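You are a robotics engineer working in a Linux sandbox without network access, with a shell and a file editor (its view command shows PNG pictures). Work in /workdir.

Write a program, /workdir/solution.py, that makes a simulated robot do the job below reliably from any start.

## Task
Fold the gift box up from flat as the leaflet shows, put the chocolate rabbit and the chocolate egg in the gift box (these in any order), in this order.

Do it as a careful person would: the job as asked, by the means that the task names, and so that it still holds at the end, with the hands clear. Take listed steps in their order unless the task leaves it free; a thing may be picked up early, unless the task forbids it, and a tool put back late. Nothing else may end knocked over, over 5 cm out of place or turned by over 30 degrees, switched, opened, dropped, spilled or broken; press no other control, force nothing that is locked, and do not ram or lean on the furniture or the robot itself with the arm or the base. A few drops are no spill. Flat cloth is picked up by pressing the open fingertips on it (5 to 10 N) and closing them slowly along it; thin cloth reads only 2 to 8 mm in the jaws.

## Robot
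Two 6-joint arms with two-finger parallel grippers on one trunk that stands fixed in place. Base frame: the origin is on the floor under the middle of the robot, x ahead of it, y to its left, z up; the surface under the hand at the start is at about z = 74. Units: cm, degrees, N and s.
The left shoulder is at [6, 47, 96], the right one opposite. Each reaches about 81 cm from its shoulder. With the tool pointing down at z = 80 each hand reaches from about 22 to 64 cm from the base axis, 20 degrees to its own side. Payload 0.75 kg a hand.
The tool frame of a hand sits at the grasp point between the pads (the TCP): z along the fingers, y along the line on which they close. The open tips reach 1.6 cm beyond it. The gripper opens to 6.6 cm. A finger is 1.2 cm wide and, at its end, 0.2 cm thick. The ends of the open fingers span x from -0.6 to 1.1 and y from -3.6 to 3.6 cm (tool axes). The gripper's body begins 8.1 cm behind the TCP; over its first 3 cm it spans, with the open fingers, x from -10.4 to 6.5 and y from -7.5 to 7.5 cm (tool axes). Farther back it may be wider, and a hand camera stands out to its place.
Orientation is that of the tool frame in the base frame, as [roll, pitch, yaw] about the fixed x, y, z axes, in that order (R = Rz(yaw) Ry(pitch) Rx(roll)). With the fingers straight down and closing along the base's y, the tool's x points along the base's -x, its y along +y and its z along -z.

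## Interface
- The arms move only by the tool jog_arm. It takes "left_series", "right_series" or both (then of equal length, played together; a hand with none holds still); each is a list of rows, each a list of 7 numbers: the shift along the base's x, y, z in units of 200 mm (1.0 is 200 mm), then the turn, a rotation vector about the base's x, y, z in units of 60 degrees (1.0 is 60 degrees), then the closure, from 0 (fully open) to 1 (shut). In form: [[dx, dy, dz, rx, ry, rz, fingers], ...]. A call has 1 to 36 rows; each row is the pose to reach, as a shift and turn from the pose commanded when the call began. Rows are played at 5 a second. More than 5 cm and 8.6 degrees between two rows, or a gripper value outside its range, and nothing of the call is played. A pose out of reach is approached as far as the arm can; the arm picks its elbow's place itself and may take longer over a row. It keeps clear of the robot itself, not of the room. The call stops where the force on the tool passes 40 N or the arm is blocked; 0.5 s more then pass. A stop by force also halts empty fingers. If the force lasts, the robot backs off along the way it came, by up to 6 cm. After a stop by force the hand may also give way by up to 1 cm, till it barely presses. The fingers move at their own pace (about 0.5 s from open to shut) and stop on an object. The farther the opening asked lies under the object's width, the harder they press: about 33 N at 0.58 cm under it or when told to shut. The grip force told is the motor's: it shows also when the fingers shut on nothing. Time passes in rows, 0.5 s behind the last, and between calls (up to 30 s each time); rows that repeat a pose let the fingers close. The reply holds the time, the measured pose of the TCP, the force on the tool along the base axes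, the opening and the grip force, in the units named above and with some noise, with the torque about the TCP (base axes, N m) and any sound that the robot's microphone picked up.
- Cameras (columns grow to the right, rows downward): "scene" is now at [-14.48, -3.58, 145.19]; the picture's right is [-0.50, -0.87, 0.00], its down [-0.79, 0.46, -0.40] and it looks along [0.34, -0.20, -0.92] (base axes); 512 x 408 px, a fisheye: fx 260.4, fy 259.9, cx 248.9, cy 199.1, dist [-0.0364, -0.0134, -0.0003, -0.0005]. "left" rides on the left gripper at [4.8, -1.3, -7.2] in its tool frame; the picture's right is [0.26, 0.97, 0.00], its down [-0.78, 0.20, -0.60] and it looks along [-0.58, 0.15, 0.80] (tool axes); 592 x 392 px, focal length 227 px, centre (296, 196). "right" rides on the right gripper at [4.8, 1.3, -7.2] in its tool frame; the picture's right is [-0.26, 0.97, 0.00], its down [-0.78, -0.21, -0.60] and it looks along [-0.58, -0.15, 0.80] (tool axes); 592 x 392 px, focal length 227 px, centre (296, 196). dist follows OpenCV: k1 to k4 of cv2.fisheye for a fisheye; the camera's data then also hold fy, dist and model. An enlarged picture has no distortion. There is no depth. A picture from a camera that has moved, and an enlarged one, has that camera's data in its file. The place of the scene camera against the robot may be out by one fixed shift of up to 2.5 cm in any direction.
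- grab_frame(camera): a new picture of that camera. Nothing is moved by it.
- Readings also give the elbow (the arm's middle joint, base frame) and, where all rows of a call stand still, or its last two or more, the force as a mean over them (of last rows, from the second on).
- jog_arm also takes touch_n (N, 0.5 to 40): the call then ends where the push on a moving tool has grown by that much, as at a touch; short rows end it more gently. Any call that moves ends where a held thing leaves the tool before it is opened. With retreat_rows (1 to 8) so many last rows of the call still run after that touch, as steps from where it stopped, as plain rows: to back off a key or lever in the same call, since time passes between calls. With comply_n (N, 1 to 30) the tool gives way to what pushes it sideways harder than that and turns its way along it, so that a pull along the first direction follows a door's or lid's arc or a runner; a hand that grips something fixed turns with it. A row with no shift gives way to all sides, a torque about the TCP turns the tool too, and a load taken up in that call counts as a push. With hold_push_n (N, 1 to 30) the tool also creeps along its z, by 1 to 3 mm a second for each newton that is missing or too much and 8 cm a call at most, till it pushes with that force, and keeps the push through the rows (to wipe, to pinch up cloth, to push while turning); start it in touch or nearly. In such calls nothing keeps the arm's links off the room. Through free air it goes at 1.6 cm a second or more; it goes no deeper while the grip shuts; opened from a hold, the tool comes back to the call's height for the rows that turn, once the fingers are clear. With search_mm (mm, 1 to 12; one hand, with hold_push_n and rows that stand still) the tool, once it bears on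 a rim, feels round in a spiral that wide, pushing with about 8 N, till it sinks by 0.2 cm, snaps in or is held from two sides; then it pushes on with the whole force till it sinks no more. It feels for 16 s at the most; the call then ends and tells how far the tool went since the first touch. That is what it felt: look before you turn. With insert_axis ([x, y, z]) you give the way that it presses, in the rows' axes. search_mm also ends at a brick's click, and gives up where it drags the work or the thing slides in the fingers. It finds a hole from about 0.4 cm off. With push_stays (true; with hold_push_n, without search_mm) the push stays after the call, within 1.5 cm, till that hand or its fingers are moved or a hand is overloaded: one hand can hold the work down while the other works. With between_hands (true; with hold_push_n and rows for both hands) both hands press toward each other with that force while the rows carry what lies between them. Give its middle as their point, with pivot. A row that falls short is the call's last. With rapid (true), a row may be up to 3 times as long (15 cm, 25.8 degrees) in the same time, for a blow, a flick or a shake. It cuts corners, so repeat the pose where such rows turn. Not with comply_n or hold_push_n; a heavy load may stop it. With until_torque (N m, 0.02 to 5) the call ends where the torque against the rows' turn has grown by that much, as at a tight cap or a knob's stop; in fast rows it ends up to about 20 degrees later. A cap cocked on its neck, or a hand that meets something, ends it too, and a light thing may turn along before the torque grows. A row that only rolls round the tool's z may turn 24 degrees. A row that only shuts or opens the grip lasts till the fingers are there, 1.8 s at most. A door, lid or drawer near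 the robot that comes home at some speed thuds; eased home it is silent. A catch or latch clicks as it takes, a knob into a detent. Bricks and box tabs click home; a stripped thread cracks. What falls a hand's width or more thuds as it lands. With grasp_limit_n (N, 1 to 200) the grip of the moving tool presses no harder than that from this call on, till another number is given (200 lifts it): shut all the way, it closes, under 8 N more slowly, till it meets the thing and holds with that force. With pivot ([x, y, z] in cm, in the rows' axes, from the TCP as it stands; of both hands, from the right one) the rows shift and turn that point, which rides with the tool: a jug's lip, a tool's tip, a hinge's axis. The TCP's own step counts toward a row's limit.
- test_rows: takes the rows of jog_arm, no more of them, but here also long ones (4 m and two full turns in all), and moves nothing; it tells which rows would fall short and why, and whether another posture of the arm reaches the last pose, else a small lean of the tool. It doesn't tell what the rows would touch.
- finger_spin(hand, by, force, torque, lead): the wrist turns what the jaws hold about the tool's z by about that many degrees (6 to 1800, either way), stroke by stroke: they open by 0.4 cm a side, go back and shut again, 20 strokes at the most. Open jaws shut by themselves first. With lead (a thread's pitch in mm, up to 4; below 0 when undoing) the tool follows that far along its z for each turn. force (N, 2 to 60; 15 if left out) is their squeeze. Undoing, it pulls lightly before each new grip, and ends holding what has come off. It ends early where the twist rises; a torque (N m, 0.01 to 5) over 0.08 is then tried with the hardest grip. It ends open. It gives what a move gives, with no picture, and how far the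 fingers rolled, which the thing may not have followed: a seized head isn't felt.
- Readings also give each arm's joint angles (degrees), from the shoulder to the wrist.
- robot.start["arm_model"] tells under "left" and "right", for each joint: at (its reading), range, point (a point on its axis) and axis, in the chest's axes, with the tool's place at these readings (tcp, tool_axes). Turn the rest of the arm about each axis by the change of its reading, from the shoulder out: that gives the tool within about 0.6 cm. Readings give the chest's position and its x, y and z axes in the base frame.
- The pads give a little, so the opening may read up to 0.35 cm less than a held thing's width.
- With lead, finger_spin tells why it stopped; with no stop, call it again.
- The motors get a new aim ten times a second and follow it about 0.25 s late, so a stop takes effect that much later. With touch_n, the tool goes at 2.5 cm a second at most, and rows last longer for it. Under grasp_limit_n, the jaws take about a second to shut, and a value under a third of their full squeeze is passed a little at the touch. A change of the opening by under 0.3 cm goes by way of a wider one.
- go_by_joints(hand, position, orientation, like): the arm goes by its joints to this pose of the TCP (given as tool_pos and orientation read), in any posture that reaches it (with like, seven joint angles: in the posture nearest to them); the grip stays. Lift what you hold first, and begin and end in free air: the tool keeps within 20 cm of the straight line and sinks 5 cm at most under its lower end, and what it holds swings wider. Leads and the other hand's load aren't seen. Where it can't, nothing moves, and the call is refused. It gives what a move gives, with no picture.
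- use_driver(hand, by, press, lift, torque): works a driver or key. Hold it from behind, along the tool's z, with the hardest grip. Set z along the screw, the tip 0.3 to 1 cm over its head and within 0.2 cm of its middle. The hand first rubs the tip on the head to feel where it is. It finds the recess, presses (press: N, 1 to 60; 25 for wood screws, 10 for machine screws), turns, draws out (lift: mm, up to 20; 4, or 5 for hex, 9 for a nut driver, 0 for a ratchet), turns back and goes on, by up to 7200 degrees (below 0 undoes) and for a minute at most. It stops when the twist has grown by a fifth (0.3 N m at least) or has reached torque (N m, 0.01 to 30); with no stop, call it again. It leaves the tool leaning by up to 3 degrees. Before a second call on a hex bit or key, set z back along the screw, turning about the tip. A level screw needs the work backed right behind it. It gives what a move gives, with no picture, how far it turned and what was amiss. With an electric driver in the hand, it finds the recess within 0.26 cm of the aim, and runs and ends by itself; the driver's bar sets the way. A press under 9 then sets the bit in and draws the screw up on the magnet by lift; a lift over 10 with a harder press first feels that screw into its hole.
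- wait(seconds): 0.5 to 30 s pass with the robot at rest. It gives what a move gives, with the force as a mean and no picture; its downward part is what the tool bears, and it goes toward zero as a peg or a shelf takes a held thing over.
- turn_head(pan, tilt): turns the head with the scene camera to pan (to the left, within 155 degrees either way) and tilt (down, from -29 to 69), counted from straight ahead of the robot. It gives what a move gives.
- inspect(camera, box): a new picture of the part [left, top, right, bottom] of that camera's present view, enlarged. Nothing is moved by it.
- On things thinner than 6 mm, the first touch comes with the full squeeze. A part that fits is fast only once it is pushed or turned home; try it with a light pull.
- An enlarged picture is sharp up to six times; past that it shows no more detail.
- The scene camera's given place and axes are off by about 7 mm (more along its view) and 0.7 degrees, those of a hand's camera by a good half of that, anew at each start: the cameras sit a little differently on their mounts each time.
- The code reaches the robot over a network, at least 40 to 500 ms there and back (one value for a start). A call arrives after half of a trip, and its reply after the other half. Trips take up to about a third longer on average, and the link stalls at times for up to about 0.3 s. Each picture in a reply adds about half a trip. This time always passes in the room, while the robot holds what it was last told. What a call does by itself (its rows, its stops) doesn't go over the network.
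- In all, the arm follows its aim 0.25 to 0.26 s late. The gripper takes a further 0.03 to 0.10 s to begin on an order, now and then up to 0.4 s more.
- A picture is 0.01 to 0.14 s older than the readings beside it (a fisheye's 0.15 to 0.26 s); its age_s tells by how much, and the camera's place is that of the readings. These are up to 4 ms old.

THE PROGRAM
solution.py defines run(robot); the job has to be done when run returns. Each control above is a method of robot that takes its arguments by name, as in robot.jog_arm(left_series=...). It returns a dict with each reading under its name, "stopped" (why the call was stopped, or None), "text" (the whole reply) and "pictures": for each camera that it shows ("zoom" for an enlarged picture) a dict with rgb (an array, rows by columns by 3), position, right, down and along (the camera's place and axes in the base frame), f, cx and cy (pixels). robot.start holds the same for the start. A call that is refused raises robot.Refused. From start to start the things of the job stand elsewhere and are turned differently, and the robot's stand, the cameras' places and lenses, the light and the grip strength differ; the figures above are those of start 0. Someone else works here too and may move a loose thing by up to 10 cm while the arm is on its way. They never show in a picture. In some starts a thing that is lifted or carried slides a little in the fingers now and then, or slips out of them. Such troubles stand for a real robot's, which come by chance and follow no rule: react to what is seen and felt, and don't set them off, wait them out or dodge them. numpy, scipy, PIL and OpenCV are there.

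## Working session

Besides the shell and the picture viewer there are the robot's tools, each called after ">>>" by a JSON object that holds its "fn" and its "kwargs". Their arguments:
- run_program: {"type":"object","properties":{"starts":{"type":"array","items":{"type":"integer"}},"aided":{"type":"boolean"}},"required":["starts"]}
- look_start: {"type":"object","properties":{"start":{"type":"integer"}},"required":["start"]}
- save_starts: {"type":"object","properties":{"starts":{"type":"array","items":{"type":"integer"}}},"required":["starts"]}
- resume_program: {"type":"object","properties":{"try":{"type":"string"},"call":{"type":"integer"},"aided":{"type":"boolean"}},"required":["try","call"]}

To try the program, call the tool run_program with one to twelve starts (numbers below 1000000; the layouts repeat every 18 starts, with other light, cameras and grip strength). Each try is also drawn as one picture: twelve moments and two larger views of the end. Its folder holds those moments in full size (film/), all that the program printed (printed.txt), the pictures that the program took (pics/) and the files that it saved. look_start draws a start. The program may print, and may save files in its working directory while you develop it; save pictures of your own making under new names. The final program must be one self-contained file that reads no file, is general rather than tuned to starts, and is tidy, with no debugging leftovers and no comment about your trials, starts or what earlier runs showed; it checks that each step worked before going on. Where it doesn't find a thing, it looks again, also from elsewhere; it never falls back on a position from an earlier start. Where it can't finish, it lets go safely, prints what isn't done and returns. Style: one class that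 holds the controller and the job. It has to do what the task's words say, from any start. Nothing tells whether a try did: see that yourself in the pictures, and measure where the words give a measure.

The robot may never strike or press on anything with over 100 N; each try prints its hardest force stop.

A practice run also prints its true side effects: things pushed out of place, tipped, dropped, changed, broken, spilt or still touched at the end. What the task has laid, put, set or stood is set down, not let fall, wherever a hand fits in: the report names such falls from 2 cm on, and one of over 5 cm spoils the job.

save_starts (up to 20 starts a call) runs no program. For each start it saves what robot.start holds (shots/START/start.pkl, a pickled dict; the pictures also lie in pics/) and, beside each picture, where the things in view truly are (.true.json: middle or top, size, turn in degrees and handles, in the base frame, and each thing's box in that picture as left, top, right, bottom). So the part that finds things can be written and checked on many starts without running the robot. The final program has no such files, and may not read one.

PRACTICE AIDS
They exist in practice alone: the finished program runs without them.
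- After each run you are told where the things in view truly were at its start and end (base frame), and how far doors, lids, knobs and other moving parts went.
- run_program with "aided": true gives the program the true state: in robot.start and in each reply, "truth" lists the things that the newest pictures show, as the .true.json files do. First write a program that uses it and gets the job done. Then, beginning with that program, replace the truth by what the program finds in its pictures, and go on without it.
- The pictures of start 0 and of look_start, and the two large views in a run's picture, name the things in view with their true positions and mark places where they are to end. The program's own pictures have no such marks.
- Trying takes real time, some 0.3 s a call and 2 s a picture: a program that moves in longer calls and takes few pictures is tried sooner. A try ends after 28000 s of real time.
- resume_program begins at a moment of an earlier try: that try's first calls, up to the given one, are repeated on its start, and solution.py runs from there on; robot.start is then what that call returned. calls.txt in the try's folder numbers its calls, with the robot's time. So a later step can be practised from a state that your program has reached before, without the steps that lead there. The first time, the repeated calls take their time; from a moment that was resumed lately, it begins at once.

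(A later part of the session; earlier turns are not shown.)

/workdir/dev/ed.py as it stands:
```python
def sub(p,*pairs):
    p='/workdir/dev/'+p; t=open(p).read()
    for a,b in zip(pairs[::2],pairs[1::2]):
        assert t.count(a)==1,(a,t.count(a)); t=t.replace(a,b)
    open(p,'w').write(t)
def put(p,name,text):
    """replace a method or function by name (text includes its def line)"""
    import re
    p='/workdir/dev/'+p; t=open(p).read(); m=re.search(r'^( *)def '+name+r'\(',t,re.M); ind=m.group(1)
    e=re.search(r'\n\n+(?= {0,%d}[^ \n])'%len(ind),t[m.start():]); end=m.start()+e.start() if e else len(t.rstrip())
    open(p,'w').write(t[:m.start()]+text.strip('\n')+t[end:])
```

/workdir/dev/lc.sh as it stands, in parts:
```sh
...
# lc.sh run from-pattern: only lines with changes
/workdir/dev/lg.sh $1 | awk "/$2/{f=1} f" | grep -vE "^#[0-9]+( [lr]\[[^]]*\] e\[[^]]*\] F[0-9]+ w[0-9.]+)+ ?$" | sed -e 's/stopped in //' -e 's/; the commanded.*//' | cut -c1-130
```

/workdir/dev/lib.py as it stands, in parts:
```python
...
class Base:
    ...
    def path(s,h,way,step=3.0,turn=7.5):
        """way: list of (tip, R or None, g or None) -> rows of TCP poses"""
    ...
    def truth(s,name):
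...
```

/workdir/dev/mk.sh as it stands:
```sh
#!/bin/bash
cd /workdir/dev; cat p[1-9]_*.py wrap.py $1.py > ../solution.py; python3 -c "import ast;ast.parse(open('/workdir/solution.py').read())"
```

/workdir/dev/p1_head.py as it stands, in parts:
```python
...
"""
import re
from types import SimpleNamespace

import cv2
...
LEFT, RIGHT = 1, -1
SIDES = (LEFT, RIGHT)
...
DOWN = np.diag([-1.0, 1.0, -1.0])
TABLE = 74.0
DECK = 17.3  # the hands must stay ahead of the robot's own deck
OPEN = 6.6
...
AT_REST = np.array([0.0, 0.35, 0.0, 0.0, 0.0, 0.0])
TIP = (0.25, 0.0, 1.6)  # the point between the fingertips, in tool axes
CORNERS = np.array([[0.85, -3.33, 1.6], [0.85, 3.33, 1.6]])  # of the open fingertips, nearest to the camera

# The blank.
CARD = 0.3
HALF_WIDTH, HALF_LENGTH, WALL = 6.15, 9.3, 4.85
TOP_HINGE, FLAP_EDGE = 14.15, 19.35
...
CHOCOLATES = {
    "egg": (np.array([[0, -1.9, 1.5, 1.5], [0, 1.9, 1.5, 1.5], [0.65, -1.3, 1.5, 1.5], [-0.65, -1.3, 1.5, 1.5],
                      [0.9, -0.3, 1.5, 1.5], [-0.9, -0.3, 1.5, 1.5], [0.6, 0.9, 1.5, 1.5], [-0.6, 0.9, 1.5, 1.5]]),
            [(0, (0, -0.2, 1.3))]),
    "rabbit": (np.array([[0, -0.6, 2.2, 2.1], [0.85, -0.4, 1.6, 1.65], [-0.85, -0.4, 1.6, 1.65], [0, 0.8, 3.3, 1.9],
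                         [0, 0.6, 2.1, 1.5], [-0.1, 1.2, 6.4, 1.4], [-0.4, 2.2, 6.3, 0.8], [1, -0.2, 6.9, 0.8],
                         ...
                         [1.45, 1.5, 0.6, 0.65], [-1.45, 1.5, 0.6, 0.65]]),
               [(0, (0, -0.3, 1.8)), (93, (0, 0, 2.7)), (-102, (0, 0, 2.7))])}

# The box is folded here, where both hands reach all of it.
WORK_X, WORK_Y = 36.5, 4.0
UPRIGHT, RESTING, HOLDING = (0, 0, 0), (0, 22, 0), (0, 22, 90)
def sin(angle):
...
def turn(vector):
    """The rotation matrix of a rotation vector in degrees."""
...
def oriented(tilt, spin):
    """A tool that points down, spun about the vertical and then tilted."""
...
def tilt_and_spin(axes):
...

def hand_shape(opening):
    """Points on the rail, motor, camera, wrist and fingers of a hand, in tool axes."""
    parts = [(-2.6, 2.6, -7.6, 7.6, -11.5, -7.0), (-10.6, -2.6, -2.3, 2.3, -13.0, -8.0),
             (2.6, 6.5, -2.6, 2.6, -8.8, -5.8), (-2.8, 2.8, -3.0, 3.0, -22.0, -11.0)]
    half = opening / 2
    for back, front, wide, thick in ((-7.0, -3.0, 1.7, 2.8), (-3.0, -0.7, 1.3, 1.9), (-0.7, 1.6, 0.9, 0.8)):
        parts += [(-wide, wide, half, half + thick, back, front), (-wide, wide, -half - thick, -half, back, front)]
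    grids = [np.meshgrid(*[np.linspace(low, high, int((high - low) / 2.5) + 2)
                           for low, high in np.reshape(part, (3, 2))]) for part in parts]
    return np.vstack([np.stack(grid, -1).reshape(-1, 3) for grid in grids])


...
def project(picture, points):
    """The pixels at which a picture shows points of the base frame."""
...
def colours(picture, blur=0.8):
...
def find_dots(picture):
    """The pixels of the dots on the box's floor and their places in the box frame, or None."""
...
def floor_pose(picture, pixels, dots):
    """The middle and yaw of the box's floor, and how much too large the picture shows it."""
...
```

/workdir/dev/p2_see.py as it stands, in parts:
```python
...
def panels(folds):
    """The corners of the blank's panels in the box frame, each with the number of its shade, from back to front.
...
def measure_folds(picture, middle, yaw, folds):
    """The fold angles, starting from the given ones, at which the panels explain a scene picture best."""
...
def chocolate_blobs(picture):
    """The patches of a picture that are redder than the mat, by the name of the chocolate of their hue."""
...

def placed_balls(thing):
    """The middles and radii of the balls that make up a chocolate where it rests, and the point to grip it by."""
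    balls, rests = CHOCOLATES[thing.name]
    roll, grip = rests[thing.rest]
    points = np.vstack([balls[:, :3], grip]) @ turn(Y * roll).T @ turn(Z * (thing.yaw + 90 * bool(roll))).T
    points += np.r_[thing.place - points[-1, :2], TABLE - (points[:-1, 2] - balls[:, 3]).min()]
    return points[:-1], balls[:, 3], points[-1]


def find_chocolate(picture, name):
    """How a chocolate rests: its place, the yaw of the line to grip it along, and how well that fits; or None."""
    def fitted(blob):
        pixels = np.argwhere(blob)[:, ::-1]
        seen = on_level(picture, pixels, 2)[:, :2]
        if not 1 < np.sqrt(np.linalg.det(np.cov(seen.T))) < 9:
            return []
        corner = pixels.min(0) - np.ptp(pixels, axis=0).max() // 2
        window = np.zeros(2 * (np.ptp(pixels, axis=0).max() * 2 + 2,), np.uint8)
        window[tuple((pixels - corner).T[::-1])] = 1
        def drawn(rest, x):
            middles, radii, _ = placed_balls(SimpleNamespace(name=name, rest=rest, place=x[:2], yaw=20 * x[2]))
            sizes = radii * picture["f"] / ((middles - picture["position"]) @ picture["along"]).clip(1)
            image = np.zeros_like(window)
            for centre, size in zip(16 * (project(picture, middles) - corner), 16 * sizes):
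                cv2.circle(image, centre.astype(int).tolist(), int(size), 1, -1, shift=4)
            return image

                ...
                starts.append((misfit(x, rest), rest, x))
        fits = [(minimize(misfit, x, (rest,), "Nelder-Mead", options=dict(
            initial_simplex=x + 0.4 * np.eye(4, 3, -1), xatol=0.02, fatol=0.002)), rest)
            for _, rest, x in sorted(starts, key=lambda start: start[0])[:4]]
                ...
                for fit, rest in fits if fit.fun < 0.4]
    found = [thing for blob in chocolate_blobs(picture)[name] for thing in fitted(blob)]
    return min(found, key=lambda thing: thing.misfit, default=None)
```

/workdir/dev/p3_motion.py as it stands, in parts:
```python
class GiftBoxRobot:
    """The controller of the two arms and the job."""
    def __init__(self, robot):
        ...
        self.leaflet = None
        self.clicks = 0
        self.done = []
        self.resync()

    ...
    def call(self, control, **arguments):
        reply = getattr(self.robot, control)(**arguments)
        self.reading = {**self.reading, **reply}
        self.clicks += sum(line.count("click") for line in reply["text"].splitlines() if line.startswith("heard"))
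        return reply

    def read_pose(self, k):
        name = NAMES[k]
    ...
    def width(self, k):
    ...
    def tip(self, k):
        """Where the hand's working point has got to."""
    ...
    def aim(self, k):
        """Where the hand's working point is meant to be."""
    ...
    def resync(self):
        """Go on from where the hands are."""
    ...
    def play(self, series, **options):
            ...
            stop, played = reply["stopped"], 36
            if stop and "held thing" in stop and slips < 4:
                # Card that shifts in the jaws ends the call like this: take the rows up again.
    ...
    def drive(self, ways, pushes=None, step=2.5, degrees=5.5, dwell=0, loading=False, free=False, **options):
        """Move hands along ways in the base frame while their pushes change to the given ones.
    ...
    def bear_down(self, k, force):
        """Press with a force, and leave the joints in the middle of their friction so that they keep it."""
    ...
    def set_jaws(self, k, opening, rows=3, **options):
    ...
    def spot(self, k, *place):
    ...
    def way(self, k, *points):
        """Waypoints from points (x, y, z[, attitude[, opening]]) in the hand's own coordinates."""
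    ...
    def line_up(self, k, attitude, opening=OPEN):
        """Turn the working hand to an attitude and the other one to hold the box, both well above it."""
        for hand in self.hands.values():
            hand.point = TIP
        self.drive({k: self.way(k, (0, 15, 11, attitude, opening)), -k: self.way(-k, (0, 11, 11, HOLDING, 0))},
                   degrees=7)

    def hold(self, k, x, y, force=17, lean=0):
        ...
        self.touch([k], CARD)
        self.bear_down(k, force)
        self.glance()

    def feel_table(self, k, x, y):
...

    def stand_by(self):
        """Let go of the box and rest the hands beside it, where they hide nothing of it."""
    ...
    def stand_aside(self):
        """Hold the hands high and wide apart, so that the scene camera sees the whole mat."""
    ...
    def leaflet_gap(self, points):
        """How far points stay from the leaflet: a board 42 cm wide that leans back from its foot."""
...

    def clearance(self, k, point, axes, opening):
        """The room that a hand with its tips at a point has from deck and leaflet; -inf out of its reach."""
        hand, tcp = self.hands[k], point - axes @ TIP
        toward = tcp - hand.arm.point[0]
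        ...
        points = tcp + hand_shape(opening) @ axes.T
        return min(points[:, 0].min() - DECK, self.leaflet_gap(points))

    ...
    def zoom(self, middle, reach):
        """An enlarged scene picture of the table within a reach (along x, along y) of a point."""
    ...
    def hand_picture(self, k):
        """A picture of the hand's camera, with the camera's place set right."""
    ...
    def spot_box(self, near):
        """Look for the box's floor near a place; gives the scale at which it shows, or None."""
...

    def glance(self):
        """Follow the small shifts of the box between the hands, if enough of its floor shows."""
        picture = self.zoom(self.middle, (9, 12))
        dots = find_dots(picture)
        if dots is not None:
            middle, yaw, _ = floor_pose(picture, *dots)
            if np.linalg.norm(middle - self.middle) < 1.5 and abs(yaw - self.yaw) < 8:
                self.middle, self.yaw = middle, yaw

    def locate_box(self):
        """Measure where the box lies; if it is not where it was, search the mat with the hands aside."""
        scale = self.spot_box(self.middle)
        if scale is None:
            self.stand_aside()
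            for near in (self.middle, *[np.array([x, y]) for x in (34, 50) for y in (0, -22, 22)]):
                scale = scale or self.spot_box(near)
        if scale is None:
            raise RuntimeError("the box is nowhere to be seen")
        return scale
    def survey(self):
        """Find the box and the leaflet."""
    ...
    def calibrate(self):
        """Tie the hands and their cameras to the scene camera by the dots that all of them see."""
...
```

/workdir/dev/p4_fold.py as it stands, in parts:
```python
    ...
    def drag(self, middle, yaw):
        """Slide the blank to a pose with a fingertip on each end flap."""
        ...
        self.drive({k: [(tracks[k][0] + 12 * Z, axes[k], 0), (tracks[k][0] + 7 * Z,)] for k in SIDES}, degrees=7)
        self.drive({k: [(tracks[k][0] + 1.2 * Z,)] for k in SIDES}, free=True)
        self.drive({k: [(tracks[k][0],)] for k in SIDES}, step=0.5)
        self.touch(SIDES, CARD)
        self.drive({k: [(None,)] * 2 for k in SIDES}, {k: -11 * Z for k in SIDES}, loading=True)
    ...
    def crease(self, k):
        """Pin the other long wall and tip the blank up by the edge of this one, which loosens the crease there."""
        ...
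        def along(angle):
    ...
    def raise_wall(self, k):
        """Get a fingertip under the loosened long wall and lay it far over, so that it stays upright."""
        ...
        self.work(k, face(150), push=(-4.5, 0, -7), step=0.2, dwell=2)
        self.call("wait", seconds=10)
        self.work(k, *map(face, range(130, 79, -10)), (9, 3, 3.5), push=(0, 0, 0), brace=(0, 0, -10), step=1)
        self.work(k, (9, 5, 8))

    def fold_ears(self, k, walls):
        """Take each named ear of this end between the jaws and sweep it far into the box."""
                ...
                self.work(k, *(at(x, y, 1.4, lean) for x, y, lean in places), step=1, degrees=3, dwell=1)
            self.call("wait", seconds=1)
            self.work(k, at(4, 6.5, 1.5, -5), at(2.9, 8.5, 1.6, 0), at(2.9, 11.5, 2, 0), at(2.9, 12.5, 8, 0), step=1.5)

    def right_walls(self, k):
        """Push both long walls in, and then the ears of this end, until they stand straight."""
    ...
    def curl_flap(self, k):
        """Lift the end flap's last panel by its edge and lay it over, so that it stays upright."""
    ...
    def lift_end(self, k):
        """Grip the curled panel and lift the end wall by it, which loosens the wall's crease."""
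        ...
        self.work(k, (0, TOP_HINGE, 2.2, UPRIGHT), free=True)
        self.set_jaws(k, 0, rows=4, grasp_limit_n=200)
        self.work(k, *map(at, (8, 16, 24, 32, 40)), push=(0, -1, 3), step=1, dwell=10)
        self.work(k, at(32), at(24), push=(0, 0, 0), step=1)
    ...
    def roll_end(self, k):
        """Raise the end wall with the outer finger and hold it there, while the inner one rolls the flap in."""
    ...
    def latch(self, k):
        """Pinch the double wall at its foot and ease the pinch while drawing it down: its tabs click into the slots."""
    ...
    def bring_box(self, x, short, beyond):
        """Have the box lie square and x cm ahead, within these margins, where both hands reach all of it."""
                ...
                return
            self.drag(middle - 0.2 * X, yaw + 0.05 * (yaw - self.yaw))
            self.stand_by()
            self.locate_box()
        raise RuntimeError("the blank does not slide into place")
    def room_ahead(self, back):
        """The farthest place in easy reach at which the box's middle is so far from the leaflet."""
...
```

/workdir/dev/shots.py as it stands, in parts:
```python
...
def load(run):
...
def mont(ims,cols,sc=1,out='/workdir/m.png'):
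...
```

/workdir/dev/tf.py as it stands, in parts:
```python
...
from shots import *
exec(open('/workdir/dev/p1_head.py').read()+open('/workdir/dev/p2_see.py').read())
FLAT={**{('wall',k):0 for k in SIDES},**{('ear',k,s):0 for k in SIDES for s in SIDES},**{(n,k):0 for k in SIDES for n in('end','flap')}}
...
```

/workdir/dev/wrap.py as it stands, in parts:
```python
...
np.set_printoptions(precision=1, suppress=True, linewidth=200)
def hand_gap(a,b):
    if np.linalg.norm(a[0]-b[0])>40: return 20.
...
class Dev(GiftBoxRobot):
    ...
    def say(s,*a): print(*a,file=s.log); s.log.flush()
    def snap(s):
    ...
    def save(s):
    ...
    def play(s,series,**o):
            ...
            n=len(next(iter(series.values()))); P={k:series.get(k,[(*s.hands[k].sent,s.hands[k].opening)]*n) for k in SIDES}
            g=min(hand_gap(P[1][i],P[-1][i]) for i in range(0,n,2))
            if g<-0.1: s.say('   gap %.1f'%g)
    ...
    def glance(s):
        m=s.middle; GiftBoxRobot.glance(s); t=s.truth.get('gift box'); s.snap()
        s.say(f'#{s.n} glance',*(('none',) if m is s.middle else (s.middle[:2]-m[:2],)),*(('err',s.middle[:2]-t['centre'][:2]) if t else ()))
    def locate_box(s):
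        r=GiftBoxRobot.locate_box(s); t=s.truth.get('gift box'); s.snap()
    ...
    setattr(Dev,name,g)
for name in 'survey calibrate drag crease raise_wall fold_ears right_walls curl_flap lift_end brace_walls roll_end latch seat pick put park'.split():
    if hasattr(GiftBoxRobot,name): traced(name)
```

```bash
cd /workdir/dev; cat > /tmp/ed1.py <<'EOF'
import sys; sys.path.insert(0,'/workdir/dev')
from ed import *
put('p1_head.py','hand_shape','''
def hand_parts(opening):
    """The rail, motor, camera, wrist and fingers of a hand as blocks (from, to) along the tool's axes."""
    parts = [(-2.6, 2.6, -7.6, 7.6, -11.5, -7.0), (-10.6, -2.6, -2.3, 2.3, -13.0, -8.0),
             (2.6, 6.5, -2.6, 2.6, -8.8, -5.8), (-2.8, 2.8, -3.0, 3.0, -22.0, -11.0)]
    half = opening / 2
    for back, front, wide, thick in ((-7.0, -3.0, 1.7, 2.8), (-3.0, -0.7, 1.3, 1.9), (-0.7, 1.6, 0.9, 0.8)):
        parts += [(-wide, wide, half, half + thick, back, front), (-wide, wide, -half - thick, -half, back, front)]
    return np.reshape(parts, (-1, 3, 2))


def hand_shape(opening):
    """Points all over a hand, in tool axes."""
    grids = [np.meshgrid(*[np.linspace(low, high, int((high - low) / 2.5) + 2) for low, high in part])
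             for part in hand_parts(opening)]
    return np.vstack([np.stack(grid, -1).reshape(-1, 3) for grid in grids])


def hand_gap(tcp, axes, opening, balls):
    """The room between a hand and balls (x, y, z, radius)."""
    parts, middles = hand_parts(opening), ((balls[:, :3] - tcp) @ axes)[:, None]
    outside = np.maximum(parts[..., 0] - middles, middles - parts[..., 1])
    gaps = np.linalg.norm(outside.clip(0), axis=2) + outside.max(2).clip(max=0) - balls[:, 3:]
    return gaps.min(initial=np.inf)
''')
sub('p1_head.py','TIP = (0.25, 0.0, 1.6)  # the point between the fingertips, in tool axes\n',
 'TIP = (0.25, 0.0, 1.6)  # the point between the fingertips, in tool axes\nPADS = (0.25, 0.0, 0.75)\n',
 '# The box is folded here,','GENTLE = 9  # the squeeze that hollow chocolate is held with\n\n# The box is folded here,',
 '(-102, (0, 0, 2.7))])}\n\n','(-102, (0, 0, 2.7))])}\n')
put('p2_see.py','placed_balls','''
def placed_balls(thing):
    """The balls that make up a chocolate where it rests, and the point to grip it by."""
    balls, rests = CHOCOLATES[thing.name]
    roll, grip = rests[thing.rest]
    points = np.vstack([balls[:, :3], grip]) @ turn(Y * roll).T @ turn(Z * (thing.yaw + 90 * bool(roll))).T
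    points += np.r_[thing.place - points[-1, :2], TABLE - (points[:-1, 2] - balls[:, 3]).min()]
    return np.c_[points[:-1], balls[:, 3]], points[-1]
''')
sub('p2_see.py','''def find_chocolate(picture, name):
    """How a chocolate rests: its place, the yaw of the line to grip it along, and how well that fits; or None."""''',
'''def find_chocolates(picture, name):
    """What looks like the named chocolate, the best fit first: its rest, its place and the yaw to grip it along."""''',
'''            middles, radii, _ = placed_balls(SimpleNamespace(name=name, rest=rest, place=x[:2], yaw=20 * x[2]))
            sizes = radii * picture["f"] / ((middles - picture["position"]) @ picture["along"]).clip(1)
''','''            balls, _ = placed_balls(SimpleNamespace(name=name, rest=rest, place=x[:2], yaw=20 * x[2]))
            sizes = balls[:, 3] * picture["f"] / ((balls[:, :3] - picture["position"]) @ picture["along"]).clip(1)
''','project(picture, middles) - corner','project(picture, balls[:, :3]) - corner',
'return min(found, key=lambda thing: thing.misfit, default=None)','return sorted(found, key=lambda thing: thing.misfit)')
sub('p3_motion.py',
'''        self.clicks = 0
        self.done = []
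''','''        self.folds = {**{(name, k): 0 for name in ("wall", "end", "flap") for k in SIDES},
                      **{("ear", k, side): 0 for k in SIDES for side in SIDES}}
        self.things = {}  # the chocolates as they were last seen
        self.worker = LEFT  # the hand that works while the other one holds the box
        self.carrying = False
        self.clicks = 0
''',
'if stop and "held thing" in stop and slips < 4:','if stop and "held thing" in stop and slips < 4 and not self.carrying:',
'''        for hand in self.hands.values():
            hand.point = TIP
        self.drive({k: self.way(k, (0, 15, 11, attitude, opening)), -k: self.way(-k, (0, 11, 11, HOLDING, 0))},
                   degrees=7)
''','''        self.worker = k
        for hand in self.hands.values():
            hand.point = TIP
        self.drive({k: self.way(k, (0, 15, 11, attitude, opening)), -k: self.way(-k, (0, 11, 11, HOLDING, 0))},
                   degrees=7)
        self.confirm_box()
''',
'''        self.bear_down(k, force)
        self.glance()
''','''        self.bear_down(k, force)
        self.confirm_box()
''',
'''    def stand_by(self):''','''    def back_off(self):
        """Get clear of the work after a move was cut short: the working hand first, then the one that holds."""
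        self.carrying = False
        for k in (self.worker, -self.worker) * 2:
            try:
                if k == self.worker:
                    self.set_jaws(k, min(OPEN, self.width(k) + 1.5), grasp_limit_n=200)
                self.drive({k: [(np.r_[self.aim(k)[:2], max(self.aim(k)[2], TABLE + 10)],)]}, {k: [np.zeros(3)]}, step=1.5)
            except RuntimeError as trouble:
                print(f"backing off: {trouble}")

    def stand_by(self):''',
'''    def clearance(self, k, point, axes, opening):
        """The room that a hand with its tips at a point has from deck and leaflet; -inf out of its reach."""
''','''    def clearance(self, k, point, axes, opening, balls=np.zeros((0, 4))):
        """The room that a hand with its tips at a point has from deck, leaflet and balls; -inf out of its reach."""
''',
'return min(points[:, 0].min() - DECK, self.leaflet_gap(points))','return min(points[:, 0].min() - DECK, self.leaflet_gap(points), hand_gap(tcp, axes, opening, balls))')
put('p3_motion.py','glance','''
    def glance(self):
        """Follow the box between the hands, if enough of its floor shows; tells whether it has moved far."""
        picture = self.zoom(self.middle, (11, 15))
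        dots = find_dots(picture)
        if dots is None:
            return False
        middle, yaw, _ = floor_pose(picture, *dots)
        far = np.linalg.norm(middle - self.middle) > 1.5 or abs(yaw - self.yaw) > 8
        if far and len(dots[0]) < 11:
            return False
        self.middle, self.yaw = middle, yaw
        return far

    def confirm_box(self):
        if self.glance():
            raise RuntimeError("the box has moved")
''')
sub('p4_fold.py','''        self.drive({k: [(tracks[k][0] + 1.2 * Z,)] for k in SIDES}, free=True)
''','''        self.drive({k: [(tracks[k][0] + 1.2 * Z,)] for k in SIDES}, free=True)
        self.confirm_box()
''',
'''        self.set_jaws(k, 0, rows=4, grasp_limit_n=200)
''','''        self.set_jaws(k, 0, rows=4, grasp_limit_n=200)
''',
'''            self.drag(middle - 0.2 * X, yaw + 0.05 * (yaw - self.yaw))
            self.stand_by()
''','''            self.drag(middle - 0.2 * X, yaw + 0.05 * (yaw - self.yaw))
            self.stand_by()
''')
sub('wrap.py','def hand_gap(a,b):','def hands_gap(a,b):','g=min(hand_gap(P','g=min(hands_gap(P',
'''m=s.middle; GiftBoxRobot.glance(s); t=s.truth.get('gift box'); s.snap()''','''m=s.middle; far=GiftBoxRobot.glance(s); t=s.truth.get('gift box'); s.snap()''',
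'''*(('err',s.middle[:2]-t['centre'][:2]) if t else ()))
''','''*(('err',s.middle[:2]-t['centre'][:2]) if t else ()),'FAR' if far else ''); return far
    def look(s):
        GiftBoxRobot.look(s); s.say('   folds',' '.join(f'{n[0][0]}{v}' for n,v in s.folds.items())); s.snap()
    def sight(s,p,name):
        t=GiftBoxRobot.sight(s,p,name); T=s.truth.get('chocolate '+name)
        s.say(f'#{s.n} {name}',*((f'r{t.rest}',t.place,f'y{t.yaw%360:.0f} m{t.misfit:.2f}') if t else ('unseen',)),*(('true',T['centre'][:2],T['yaw']) if T else ())); s.snap(); return t
    def plan_grasp(s,*a):
        g=GiftBoxRobot.plan_grasp(s,*a); s.say('   grasp',*((g.k,*tilt_and_spin(g.axes),'turn %.0f room %.1f'%(g.turn,g.room)) if g else ('none',))); return g
''',
"seat pick put park'","seat pick put park stow back_off'")
EOF
python3 /tmp/ed1.py
cat > p5_job.py <<'EOF'

    # ------------------------------------------------------------ the chocolates

    def sight(self, picture, name):
        """Note where a picture shows a chocolate on the table; gives it, or None."""
        for thing in find_chocolates(picture, name):
            if np.abs(thing.place - [43, 0]).max() < 52 and self.leaflet_gap([[*thing.place, TABLE]]) > 1:
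                self.things[name] = thing
                return thing
        return None

    def find(self, name):
        """Look for a chocolate where it last was, then all over the mat, then through the hands' cameras."""
        self.stand_aside()
        views = [(self.things[name].place, (13, 13))] if name in self.things else []
        for middle, reach in views + [((42, y), (24, 26)) for y in (25, -25, 0)]:
            if self.sight(self.zoom(middle, reach), name):
                return self.things[name]
        for k in SIDES:
            for place in ((36, 38), (42, 18), (42, 0), (30, 0)):
                self.drive({k: [(np.array([place[0], k * place[1], TABLE + 22]), DOWN, OPEN)]}, step=3.5)
                if self.sight(self.hand_picture(k), name):
                    self.stand_aside()
                    return self.things[name]
            self.stand_aside()
        raise RuntimeError(f"the {name} is nowhere to be seen")

    def obstacles(self, name):
        """Balls on the edges of the box and in the other chocolate."""
        edges = np.vstack([np.linspace(corners, np.roll(corners, 1, 0), 12).reshape(-1, 3)
                           for _, corners in panels(self.folds)])
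        edges = self.middle + edges[edges[:, 2] > 1.5] @ turn(Z * self.yaw).T
        others = [placed_balls(thing)[0] for other, thing in self.things.items() if other != name]
        return np.vstack([np.c_[edges, np.full(len(edges), CARD / 2)], *others])

    def plan_grasp(self, thing, place, yaw):
        """How to take a chocolate to a place, gripped along a yaw there (if any), with room and the least lean."""
        balls, grip = placed_balls(thing)
        around, head = self.obstacles(thing.name), balls[balls[:, 2] > grip[2] + 3]
        near_side = 1 if thing.place[1] + place[1] > 2 * self.middle[1] else -1
        turns = [0] if yaw is None else (yaw - thing.yaw) % 180 - np.array([0, 180])
        best = None
        for lean in (0, 10, 20, 30):
            for k, heading, spin in product(SIDES, range(0, 360 if lean else 1, 45),
                                            (thing.yaw + 90) % 180 - np.array([0, 180])):
                axes = oriented(turn(Z * heading) @ X * lean, spin)
                point = np.r_[grip[:2], max(grip[2], TABLE + 1.2 + OPEN / 2 * abs(axes[2, 1]))]
                tips = axes @ np.subtract(TIP, PADS)
                room = min(self.clearance(k, point + tips, axes, OPEN, around),
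                           self.clearance(k, point + tips + 9 * Z, axes, OPEN),
                           hand_gap(point - axes @ PADS, axes, 5, head) + 1)
                for angle in turns if room > -1 else ():
                    if max(abs(spin), abs(spin + angle)) > 155:
                        continue
                    there = self.clearance(k, np.r_[place, point[2] + CARD] + turn(Z * angle) @ tips,
                                           turn(Z * angle) @ axes, 5.6, around)
                    score = min(room, there + 0.5, 1) - lean / 30 - (abs(spin) + abs(angle)) / 900 + 0.3 * k * near_side
                    if min(room, there) > -1 and (best is None or score > best.score):
                        best = SimpleNamespace(k=k, point=point, axes=axes, turn=angle, room=min(room, there), score=score)
            if best and best.score > 0.95 - lean / 30:
                break
        return best

    def pick(self, name, place, yaw):
        """Grip a chocolate, after a close look from above it; gives the grasp."""
        thing = self.things[name]
        for _ in range(4):
            grasp = self.plan_grasp(thing, place, yaw)
            if grasp is None:
                raise RuntimeError(f"no hand has room to take the {name}")
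            k = self.worker = grasp.k
            self.hands[k].point = PADS
            balls = placed_balls(thing)[0]
            hover = np.r_[grasp.point[:2], max((balls[:, 2] + balls[:, 3]).max() + 3, TABLE + 8.5)]
            turning = [np.clip(hover[0], 32, 42), hover[1], TABLE + 18]
            self.drive({k: [(turning, grasp.axes, OPEN), (np.r_[hover[:2], TABLE + 14],), (hover,)]},
                       step=3.5, degrees=7, free=True)
            seen = self.sight(self.hand_picture(k), name)
            if seen and np.linalg.norm(seen.place - thing.place) < 2 and abs(sin(seen.yaw - thing.yaw)) < sin(25):
                break
            self.stand_aside()
            thing = seen or self.find(name)
        else:
            raise RuntimeError(f"the {name} is not where it seemed to be")
        change = (seen.yaw - thing.yaw + 90) % 180 - 90
        grasp.axes, grasp.turn = turn(Z * change) @ grasp.axes, grasp.turn - change
        grasp.point[:2] = seen.place
        self.drive({k: [(np.r_[seen.place, hover[2] - 1.5], grasp.axes)]}, step=1, free=True)
        self.drive({k: [(grasp.point + 0.5 * Z,)]}, step=1.2, dwell=2)
        if self.tip(k)[2] > grasp.point[2] + 1.5:
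            raise RuntimeError(f"the fingers do not get down beside the {name}")
        self.drive({k: [(grasp.point,)]}, step=0.3, free=True)
        self.set_jaws(k, 0, rows=8, grasp_limit_n=GENTLE)
        if self.width(k) < 3.5:
            raise RuntimeError(f"the fingers have missed the {name}")
        return grasp

    def carry(self, name, grasp, place):
        """Carry a gripped chocolate to above a place: low over the table, and higher only over what is in the way."""
        k, around = grasp.k, self.obstacles(name)
        line = np.linspace(grasp.point[:2], place, int(np.linalg.norm(place - grasp.point[:2]) / 2) + 2)
        apart = np.linalg.norm(line[:, None] - around[:, :2], axis=2) - around[:, 3]
        lifts = 1.5 + (around[:, 2] + around[:, 3] - TABLE - 2 * (apart - 6).clip(0)).max(1, initial=0)
        roomy = [x > DECK + 12 and self.leaflet_gap([[x + 12, y, TABLE + 10]]) > 0 for x, y in line[1:-1]]
        parts = np.cumsum([0, *roomy, 1]) / (sum(roomy) + 1)
        self.carrying = True
        self.drive({k: [(grasp.point + lifts[0] * Z,)]}, step=1, dwell=1)
        self.drive({k: [(np.r_[point, grasp.point[2] + lift], turn(Z * grasp.turn * part) @ grasp.axes)
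                        for point, lift, part in zip(line, lifts, parts)]}, free=True)

    def put(self, name, grasp, place, floor):
        """Set the carried chocolate down on a floor of that height and draw the hand off it."""
        k, point = grasp.k, np.r_[place, grasp.point[2] + floor]
        self.drive({k: [(np.r_[place, self.aim(k)[2]],), (point + Z,)]}, step=1.2, free=True)
        if self.width(k) < 3.5:
            raise RuntimeError(f"the {name} has slipped out of the fingers")
        self.drive({k: [(point - 0.25 * Z,)]}, step=0.3, dwell=2)
        self.carrying = False
        self.set_jaws(k, min(OPEN, self.width(k) + 1.4), rows=6)
        self.things[name].place = place
        self.drive({k: [(point + 10 * Z,)]}, step=1.5, grasp_limit_n=200)

    def in_the_way(self, name, place):
        """Whether a chocolate at a place would be touched as the blank is brought in and folded."""
        margin, work = ((4.5, (18, 26)), (9, (24, 34)))[name == "rabbit"]
        for part in np.linspace(0, 1, 5):
            middle = self.middle[:2] + part * ([WORK_X, WORK_Y] - self.middle[:2])
            own = np.abs((place - middle) @ turn(Z * self.yaw * (1 - part))[:2, :2])
            if np.linalg.norm((own - [HALF_WIDTH + WALL, FLAP_EDGE]).clip(0)) < margin:
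                return True
        return bool(np.all(np.abs(place - [WORK_X - 1.5, WORK_Y]) < work))

    def park(self, name):
        """Stand a chocolate at the nearest place that is out of the way."""
        thing, other = self.find(name), self.obstacles(name)[:, :2]
        places = [place for place in map(np.array, product(np.arange(36.0, 47, 2), np.arange(-46.0, 47)))
                  if not any(self.in_the_way(name, place + [0, y]) for y in (-2.5, 2.5))
                  and np.linalg.norm(other - place, axis=1).min(initial=np.inf) > 10]
        if not places:
            raise RuntimeError(f"there is no place for the {name} to wait")
        place = min(places, key=lambda place: np.linalg.norm(place - thing.place))
        grasp = self.pick(name, place, None)
        self.carry(name, grasp, place)
        self.put(name, grasp, place, 0)

    def in_the_box(self, name):
        return bool(np.all(np.abs(self.own(LEFT, np.r_[self.things[name].place, TABLE])[:2]) < (4.3, 6.8)))

    def stow(self, name):
        """Set a chocolate into the end of the box that is farther from the other one."""
        def berth():
            return self.spot(end, 0, 3.9, 0)[:2]

        other = next(thing for other, thing in self.things.items() if other != name)
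        end = max(SIDES, key=lambda k: np.linalg.norm(self.spot(k, 0, 3.9, 0)[:2] - other.place))
        grasp = self.pick(name, berth(), self.yaw)
        yaw = self.yaw
        self.glance()
        self.carry(name, grasp, berth())
        if self.glance():
            self.drive({grasp.k: [(np.r_[berth(), self.aim(grasp.k)[2]],
                                   turn(Z * (self.yaw - yaw)) @ self.hands[grasp.k].axes)]}, free=True)
        self.put(name, grasp, berth(), CARD)

    # ------------------------------------------------------------ the job

    def until(self, done, step, look, tries=4):
        """Repeat a step until a look shows that it has worked."""
        for _ in range(tries):
            try:
                step()
            except RuntimeError as trouble:
                print(f"trying again: {trouble}")
                self.back_off()
            look()
            if done():
                return
        raise RuntimeError(f"it did not work in {tries} tries")

    def look(self):
        """Measure where the box lies and how its panels stand."""
        self.stand_by()
        self.locate_box()
        self.folds = measure_folds(self.picture, self.middle, self.yaw, self.folds)

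    def clear_space(self):
        """Move the chocolates that are in the way of the folding."""
        picture = self.zoom((42, 0), (20, 44))
        for name in CHOCOLATES:
            def clear():
                return not self.in_the_way(name, self.things[name].place)

            self.sight(picture, name)
            if not clear():
                self.until(clear, lambda: self.park(name), lambda: self.find(name))
                self.stand_by()
                self.locate_box()

    def fold(self, done, place, *steps):
        """Bring the box to a place (x, margins) and fold on it until the pictures show the step done."""
        def attempt():
            self.clear_space()
            if place:
                self.bring_box(*place)
            for step in steps:
                step()

        self.until(done, attempt, self.look)

    def fold_walls(self):
        near = self.room_ahead(16)
        self.fold(lambda: self.folds["wall", RIGHT] >= 8, (near, 1.5, 0.8), lambda: self.crease(LEFT))
        self.fold(lambda: self.folds["wall", LEFT] >= 7, (36.8, 0.6, 1.5), lambda: self.crease(RIGHT))
        self.fold(lambda: self.folds["wall", RIGHT] >= 79, (36.8, 0.8, 1.8), lambda: self.raise_wall(RIGHT))
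        self.fold(lambda: self.folds["wall", LEFT] >= 79, (near, 1.5, 0.8), lambda: self.raise_wall(LEFT))

    def fold_corners(self):
        def flat_ears(k):
            return [side for side in (k, -k) if self.folds["ear", k, side] < 60]

        for k in SIDES:
            self.fold(lambda: not flat_ears(k), (34.5, 1.5, 2), lambda: self.fold_ears(k, flat_ears(k)))
        self.fold(lambda: min(self.folds["wall", k] for k in SIDES) >= 77, None, lambda: self.right_walls(RIGHT))

    def fold_end(self, k):
        def latched():
            return self.clicks > clicks and self.folds["end", k] >= 75 and self.folds["flap", k] >= 100

        clicks = self.clicks
        self.fold(latched, None, lambda: self.curl_flap(k), lambda: self.lift_end(k),
                  lambda: self.roll_end(k), lambda: self.latch(k))

    def put_in(self, name):
        def look():
            self.find(name)
            self.spot_box(self.middle)

        look()
        self.until(lambda: self.in_the_box(name), lambda: self.stow(name), look, tries=6)

    def prepare(self):
        self.survey()
        self.calibrate()
        for name in CHOCOLATES:
            self.find(name)
        self.locate_box()

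    def job(self):
        steps = [("find the things", self.prepare),
                 ("raise the long walls", self.fold_walls),
                 ("fold the ears in", self.fold_corners),
                 ("fold and latch the left end", lambda: self.fold_end(LEFT)),
                 ("fold and latch the right end", lambda: self.fold_end(RIGHT)),
                 ("put the egg into the box", lambda: self.put_in("egg")),
                 ("put the rabbit into the box", lambda: self.put_in("rabbit"))]
        for index, (_, step) in enumerate(steps):
            try:
                step()
            except (RuntimeError, self.robot.Refused) as trouble:
                self.back_off()
                print(f"Stopped: {trouble}. Not done: {'; '.join(what for what, _ in steps[index:])}.")
                return
        print("Done: the box is folded and latched, and both chocolates are in it.")
EOF
python3 - <<'EOF'
import sys; sys.path.insert(0,'/workdir/dev')
from ed import *
sub('p1_head.py','import re\n','import re\nfrom itertools import product\n')
sub('p4_fold.py','''        self.call("wait", seconds=10)
''','''        self.call("wait", seconds=10)
        self.folds["wall", k] = 90
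''','''            self.call("wait", seconds=1)
''','''            self.call("wait", seconds=1)
            self.folds["ear", k, side] = 90
''')
EOF
cat > e13.py <<'EOF'
def run(robot):
    s=Dev(robot,('073_start3',332))
    s.folds={**{('wall',k):88 for k in SIDES},**{('end',k):90 for k in SIDES},**{('flap',k):180 for k in SIDES},**{('ear',k,j):90 for k in SIDES for j in SIDES}}
    s.things={}; s.worker=1; s.carrying=False
    try:
        for n in CHOCOLATES: s.find(n)
        for n in CHOCOLATES: s.put_in(n)
    except RuntimeError as e: print('ERR',e)
    finally: s.save()
EOF
./mk.sh e13; cat lg.sh lc.sh brief.py; tail -3 ../runs/073_start3/calls.txt; ls ../runs/073_start3
```

```text
#!/bin/bash
# lg.sh run [grep]: compact log
R=$(ls -d /workdir/runs/$1* | head -1); sed -e 's/\[ */[/g' -e 's/  */ /g' -e 's/ \]/]/g' -e 's/, 74.1\]/]/' $R/log.txt
#!/bin/bash
# lc.sh run from-pattern: only lines with changes
/workdir/dev/lg.sh $1 | awk "/$2/{f=1} f" | grep -vE "^#[0-9]+( [lr]\[[^]]*\] e\[[^]]*\] F[0-9]+ w[0-9.]+)+ ?$" | sed -e 's/stopped in //' -e 's/; the commanded.*//' | cut -c1-130
import sys,re,glob
# one line per step: the range and final value of each hinge that changed, stops and clicks
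for R in sorted(glob.glob('/workdir/runs/'+sys.argv[1]+'*')):
    print('##',R.split('/')[-1]); out=[]; cur=None
    for l in open(R+'/log.txt'):
        l=re.sub(r'\s+',' ',l.strip()).replace('[ ','[')
        if l.startswith('=='): cur=[l[3:],{},[]]; out.append(cur); continue
        if cur is None: continue
        for k,v in re.findall(r'\b([A-Z]{2,3})=(-?\d+)',l): cur[1].setdefault(k,[]).append(int(v))
        if re.match(r'STOP|ERR|gap|heard|cal|A,C|note',l): cur[2].append(l[:110].replace('heard','').replace('stopped in ',''))
        m=re.search(r'(rabbit|egg)=\S+ \S+ \S+',l)
        if m: cur[1][m.group(1)]=m.group(0)
        m=re.search(r'look.*err (\[.*?\] \S+)',l)
        if m: cur[1]['err']='e'+m.group(1)
    for n,d,x in out:
        print(n,*[v if isinstance(v,str) else f"{k}={str(max(v))+'>' if max(v)>v[-1]+3 else ''}{v[-1]}" for k,v in d.items()],*dict.fromkeys(x))
330 621.6 s jog_arm
331 625.8 s jog_arm
332 626.0 s inspect
calls.txt
film
film.png
log.txt
pics
printed.txt
shots.pkl
solution.py
states.pkl
```

```bash
cd /workdir/dev; python3 - <<'EOF'
import sys; sys.path.insert(0,'/workdir/dev')
from ed import *
sub('p3_motion.py','''        reply = getattr(self.robot, control)(**arguments)
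''','''        try:
            reply = getattr(self.robot, control)(**arguments)
        except self.robot.Refused as refusal:
            self.resync()
            raise RuntimeError(f"{control} was refused: {refusal}") from refusal
''')
sub('p5_job.py','except (RuntimeError, self.robot.Refused) as trouble:','except RuntimeError as trouble:')
EOF
./mk.sh e13
```

```text
(no output)
```

>>> {"fn": "resume_program", "kwargs": {"try": "073_start3", "call": 332, "aided": true}}

```text
start 3: the program ran to its end; ended at 672 s after 32 calls; force stops 1, the hardest at 42 N; side effects: none; picture: runs/074_start3/film.png
truly, at the start (base frame, cm): gift box middle [45.9, 3.8, 74.1], turned -70.0 degrees; chocolate rabbit middle [54.0, 38.2, 77.9], turned -67.0 degrees; gift box inside top [46.2, 3.9, 74.3], turned -70.0 degrees; chocolate egg middle [36.2, -21.5, 75.5], turned -137.0 degrees; gift box left inner wall middle [39.9, 19.9, 74.1], turned to 0.0 degrees (shut 90.0, open 0.0); gift box left wall top middle [40.9, 17.4, 74.1], turned to 0.0 degrees (shut 90.0, open 0.0); gift box left outer wall middle [41.8, 14.8, 74.1], turned to 0.0 degrees (shut 90.0, open 0.0); gift box left front ear middle [33.9, 11.8, 74.1], turned to 0.0 degrees (shut 90.0, open 0.0); gift box left back ear middle [49.7, 17.7, 74.1], turned to 0.0 degrees (shut 90.0, open 0.0); gift box front wall middle [37.8, 0.8, 74.1], turned to 0.0 degrees (shut 90.0, open 0.0); gift box right front ear middle [42.0, -10.1, 74.1], turned to 0.0 degrees (shut 90.0, open 0.0); gift box back wall middle [53.9, 6.8, 74.1], turned to 0.0 degrees (shut 90.0, open 0.0); gift box right outer wall middle [49.9, -7.2, 74.1], turned to 0.0 degrees (shut 90.0, open 0.0); gift box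 right wall top middle [50.9, -9.8, 74.1], turned to 0.0 degrees (shut 90.0, open 0.0); gift box right inner wall middle [51.8, -12.3, 74.1], turned to 0.0 degrees (shut 90.0, open 0.0)
truly, at the end (base frame, cm): gift box middle [35.6, 5.0, 74.1], turned -90.0 degrees; chocolate rabbit middle [54.0, 38.2, 77.9], turned -67.0 degrees; gift box inside top [36.0, 5.0, 74.3], turned -90.0 degrees; chocolate egg middle [36.0, 0.3, 75.8], turned -91.0 degrees; gift box left inner wall middle [35.7, 15.0, 78.7], turned to 46.1 degrees (shut 90.0, open 0.0); gift box left wall top middle [35.7, 17.5, 77.9], turned to 74.5 degrees (shut 90.0, open 0.0); gift box left outer wall middle [35.7, 16.0, 75.9], turned to 46.6 degrees (shut 90.0, open 0.0); gift box left front ear middle [32.1, 14.1, 76.6], turned to 88.3 degrees (shut 90.0, open 0.0); gift box back wall middle [41.9, 5.0, 76.6], turned to 86.6 degrees (shut 90.0, open 0.0); gift box front wall middle [29.3, 5.1, 76.6], turned to 86.5 degrees (shut 90.0, open 0.0); gift box right back ear middle [39.2, -3.8, 76.6], turned to 94.0 degrees (shut 90.0, open 0.0); gift box right front ear middle [32.0, -4.1, 76.6], turned to 86.8 degrees (shut 90.0, open 0.0); gift box right outer wall middle [35.6, -6.7, 74.2], turned to 0.3 degrees (shut 90.0, open 0.0); gift box right wall top middle [35.6, -9.4, 74.2], turned to 0.4 degrees (shut 90.0, open 0.0); leaflet middle [69.5, -6.0, 87.3], turned -98.0 degrees; gift box right inner wall middle [35.6, -12.1, 74.2], turned to -0.0 degrees (shut 90.0, open 0.0)
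truly, parts that move: gift box left inner wall turns from 90 (shut) to 0 (open) degrees: 0 at the start, 0 to 85.5 on the way, 46.1 at the end; gift box left wall top turns from 90 (shut) to 0 (open) degrees: 0 at the start, 0 to 142.4 on the way, 74.5 at the end; gift box left outer wall turns from 90 (shut) to 0 (open) degrees: 0 at the start, -0.1 to 90.6 on the way, 46.6 at the end; gift box left front ear turns from 90 (shut) to 0 (open) degrees: 0 at the start, 0 to 96.6 on the way, 88.3 at the end; gift box left back ear turns from 90 (shut) to 0 (open) degrees: 0 at the start, 0 to 96.2 on the way, 84 at the end; gift box front wall turns from 90 (shut) to 0 (open) degrees: 0 at the start, 0 to 87.3 on the way, 86.5 at the end; gift box right front ear turns from 90 (shut) to 0 (open) degrees: 0 at the start, 0 to 87.3 on the way, 86.8 at the end; gift box back wall turns from 90 (shut) to 0 (open) degrees: 0 at the start, 0 to 87.2 on the way, 86.6 at the end
ERR the left hand does not reach that far
```

```bash
cd /workdir; dev/lg.sh 074 | cut -c1-170; cat runs/074*/printed.txt
```

```text
#333 l[0.3 34. 29.6] e[0.9 -0.8 2.6] F9 w0.0 r[2.9 42.2 30.] e[-1.6 -0.9 3.] F9 w2.6 egg=[36.2, -21.5, 75.5]-137,0 rabbit=[54.0, 38.2, 77.9]-67,0 box=[35.6, 5.0]-90,0 BW=
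#334 egg unseen true [36.2, -21.5] -137.0
#335 egg r0 [36.1 -20.9] y134 m0.08 true [36.2, -21.5] -137.0
#336 l[0.3 34. 29.7] e[0.9 -0.8 2.7] F9 w0.0 r[2.9 42.4 30.1] e[-1.6 -0.7 3.1] F6 w2.6
#337 rabbit r0 [52.8 38.2] y295 m0.08 true [54.0, 38.2] -67.0
#338 l[0.3 34. 29.8] e[0.9 -0.8 2.8] F5 w0.0 r[2.9 42.3 30.2] e[-1.6 -0.7 3.2] F7 w2.6
#339 egg r0 [36.1 -20.9] y133 m0.08 true [36.2, -21.5] -137.0
== stow('egg',) #340
== pick('egg', array([35.5, 1.2]), np.float64(0.8534029191938733)) #340
 grasp -1 [0. -0. 0.] 43.28348997407512 turn 48 room 0.7
#341 r[-1.7 25.7 11.1] e[-1.4 -0.4 2.6] F6 w6.6 RBE=94
#342 egg r0 [36.1 -20.7] y131 m0.06 true [36.2, -21.5] -137.0
#343 r[-0.6 25.8 8.4] e[-0.4 -0.1 1.4] F7 w6.6
#344 r[-0.3 25.8 2.7] e[-0.1 -0. 0.9] F6 w6.6
#345 r[-0.3 25.8 2.2] e[-0.1 -0. 0.9] F6 w6.6
#346 r[-0.2 25.9 1.6] e[0. -0. 0.3] F6 w4.6 egg=[35.9, -21.2, 75.5]-137,0
#347 glance [-0. -0.] err [-0.2 0.1] 
#348 r[-0.3 25.7 3.3] e[-0.1 -0.2 0.5] F10 w4.4 egg=[36.1, -21.2, 76.9]-139,5
#349 r[-0.2 3.8 8.7] e[-0.2 -0.1 0.7] F31 w4.4 egg=[36.3, 0.4, 82.3]-91,6
#350 glance [0. 0.] err [-0.2 0.1] 
== put('egg', namespace(k=-1, point=array([36.1, -20.7, 75.3]), axes=array([[-0.8, -0.7, 0.],
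 [-0.7, 0.8, 0.],
 [0. , 0. , -1.]]), turn=np.float64(49.53771843281979), room=np.float64(0.7233308498264164), score=np.float64(1.199051774534229)), array([35.5, 1.2]), 0.3) #350
#351 r[0. 4. 2.4] e[0. 0.1 -0.2] F23 w4.4 egg=[36.0, 0.1, 76.0]-90,6
#352 r[-0.1 3.8 2.1] e[-0.1 -0.1 0.8] F10 w4.4 egg=[36.0, 0.3, 75.9]-91,2
#353 r[-0.1 3.8 1.7] e[-0.1 -0.1 0.3] F5 w5.8
#354 r[-0.2 3.6 12.] e[-0.2 -0.3 0.4] F17 w5.8
#355 r[-0.2 3.6 15.7] e[-0.2 -0.3 1.7] F17 w5.8
#356 l[-0.9 33.2 30.1] e[1. -0.7 3.1] F3 w0.0 r[3.2 43.6 27.6] e[0.1 -0.5 0.6] F13 w5.8
#357 egg unseen true [36.0, 0.3] -91.0
#358 egg unseen true [36.0, 0.3] -91.0
#359 egg unseen true [36.0, 0.3] -91.0
#360 egg unseen true [36.0, 0.3] -91.0
#361 l[1.7 32.2 24.2] e[0.7 -0.6 2.2] F8 w6.6
#362 egg unseen true [36.0, 0.3] -91.0
#363 l[7.6 12.1 24.] e[0.9 -0.7 2.] F20 w6.6
#364 egg unseen true [36.0, 0.3] -91.0
#364 l[7.6 12.1 24.] e[0. 0. 0.] F20 w6.6
ERR the left hand does not reach that far
```

```bash
cd /workdir; cat > /tmp/t2.py <<'EOF'
import sys; sys.path.insert(0,'/workdir/dev')
from shots import *
exec(open('/workdir/dev/p1_head.py').read()+open('/workdir/dev/p2_see.py').read())
ims=[]
for s in load('074'):
    if s['n'] in(334,342,357,364):
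        p=s['pic']; im=p['rgb'].copy(); ims.append(im.copy())
        B=chocolate_blobs(p)
        for n,c in(('egg',(0,255,0)),('rabbit',(0,0,255))):
            for b in B[n]: im[b]=c
        ims.append(im)
        r,g,b=np.log(colours(p,.6)); u,v=project(p,np.array(s['truth']['chocolate egg']['centre'])).astype(int); mat=b-r>np.percentile(b-r,70)
        if 0<=v<r.shape[0]: print(s['n'],[(np.median((l-g)[v-5:v+5,u-5:u+5])-np.median((l-g)[mat])).round(2) for l in(r,b)])
mont(ims,4,0.6)
EOF
python3 /tmp/t2.py
```

```text
334 [np.float32(nan), np.float32(nan)]
342 [np.float32(0.71), np.float32(0.09)]
357 [np.float32(0.02), np.float32(-0.02)]
numpy/_core/fromnumeric.py:3860: RuntimeWarning: Mean of empty slice.
  return _methods._mean(a, axis=axis, dtype=dtype,
numpy/_core/_methods.py:144: RuntimeWarning: invalid value encountered in divide
  ret = ret.dtype.type(ret / rcount)
```

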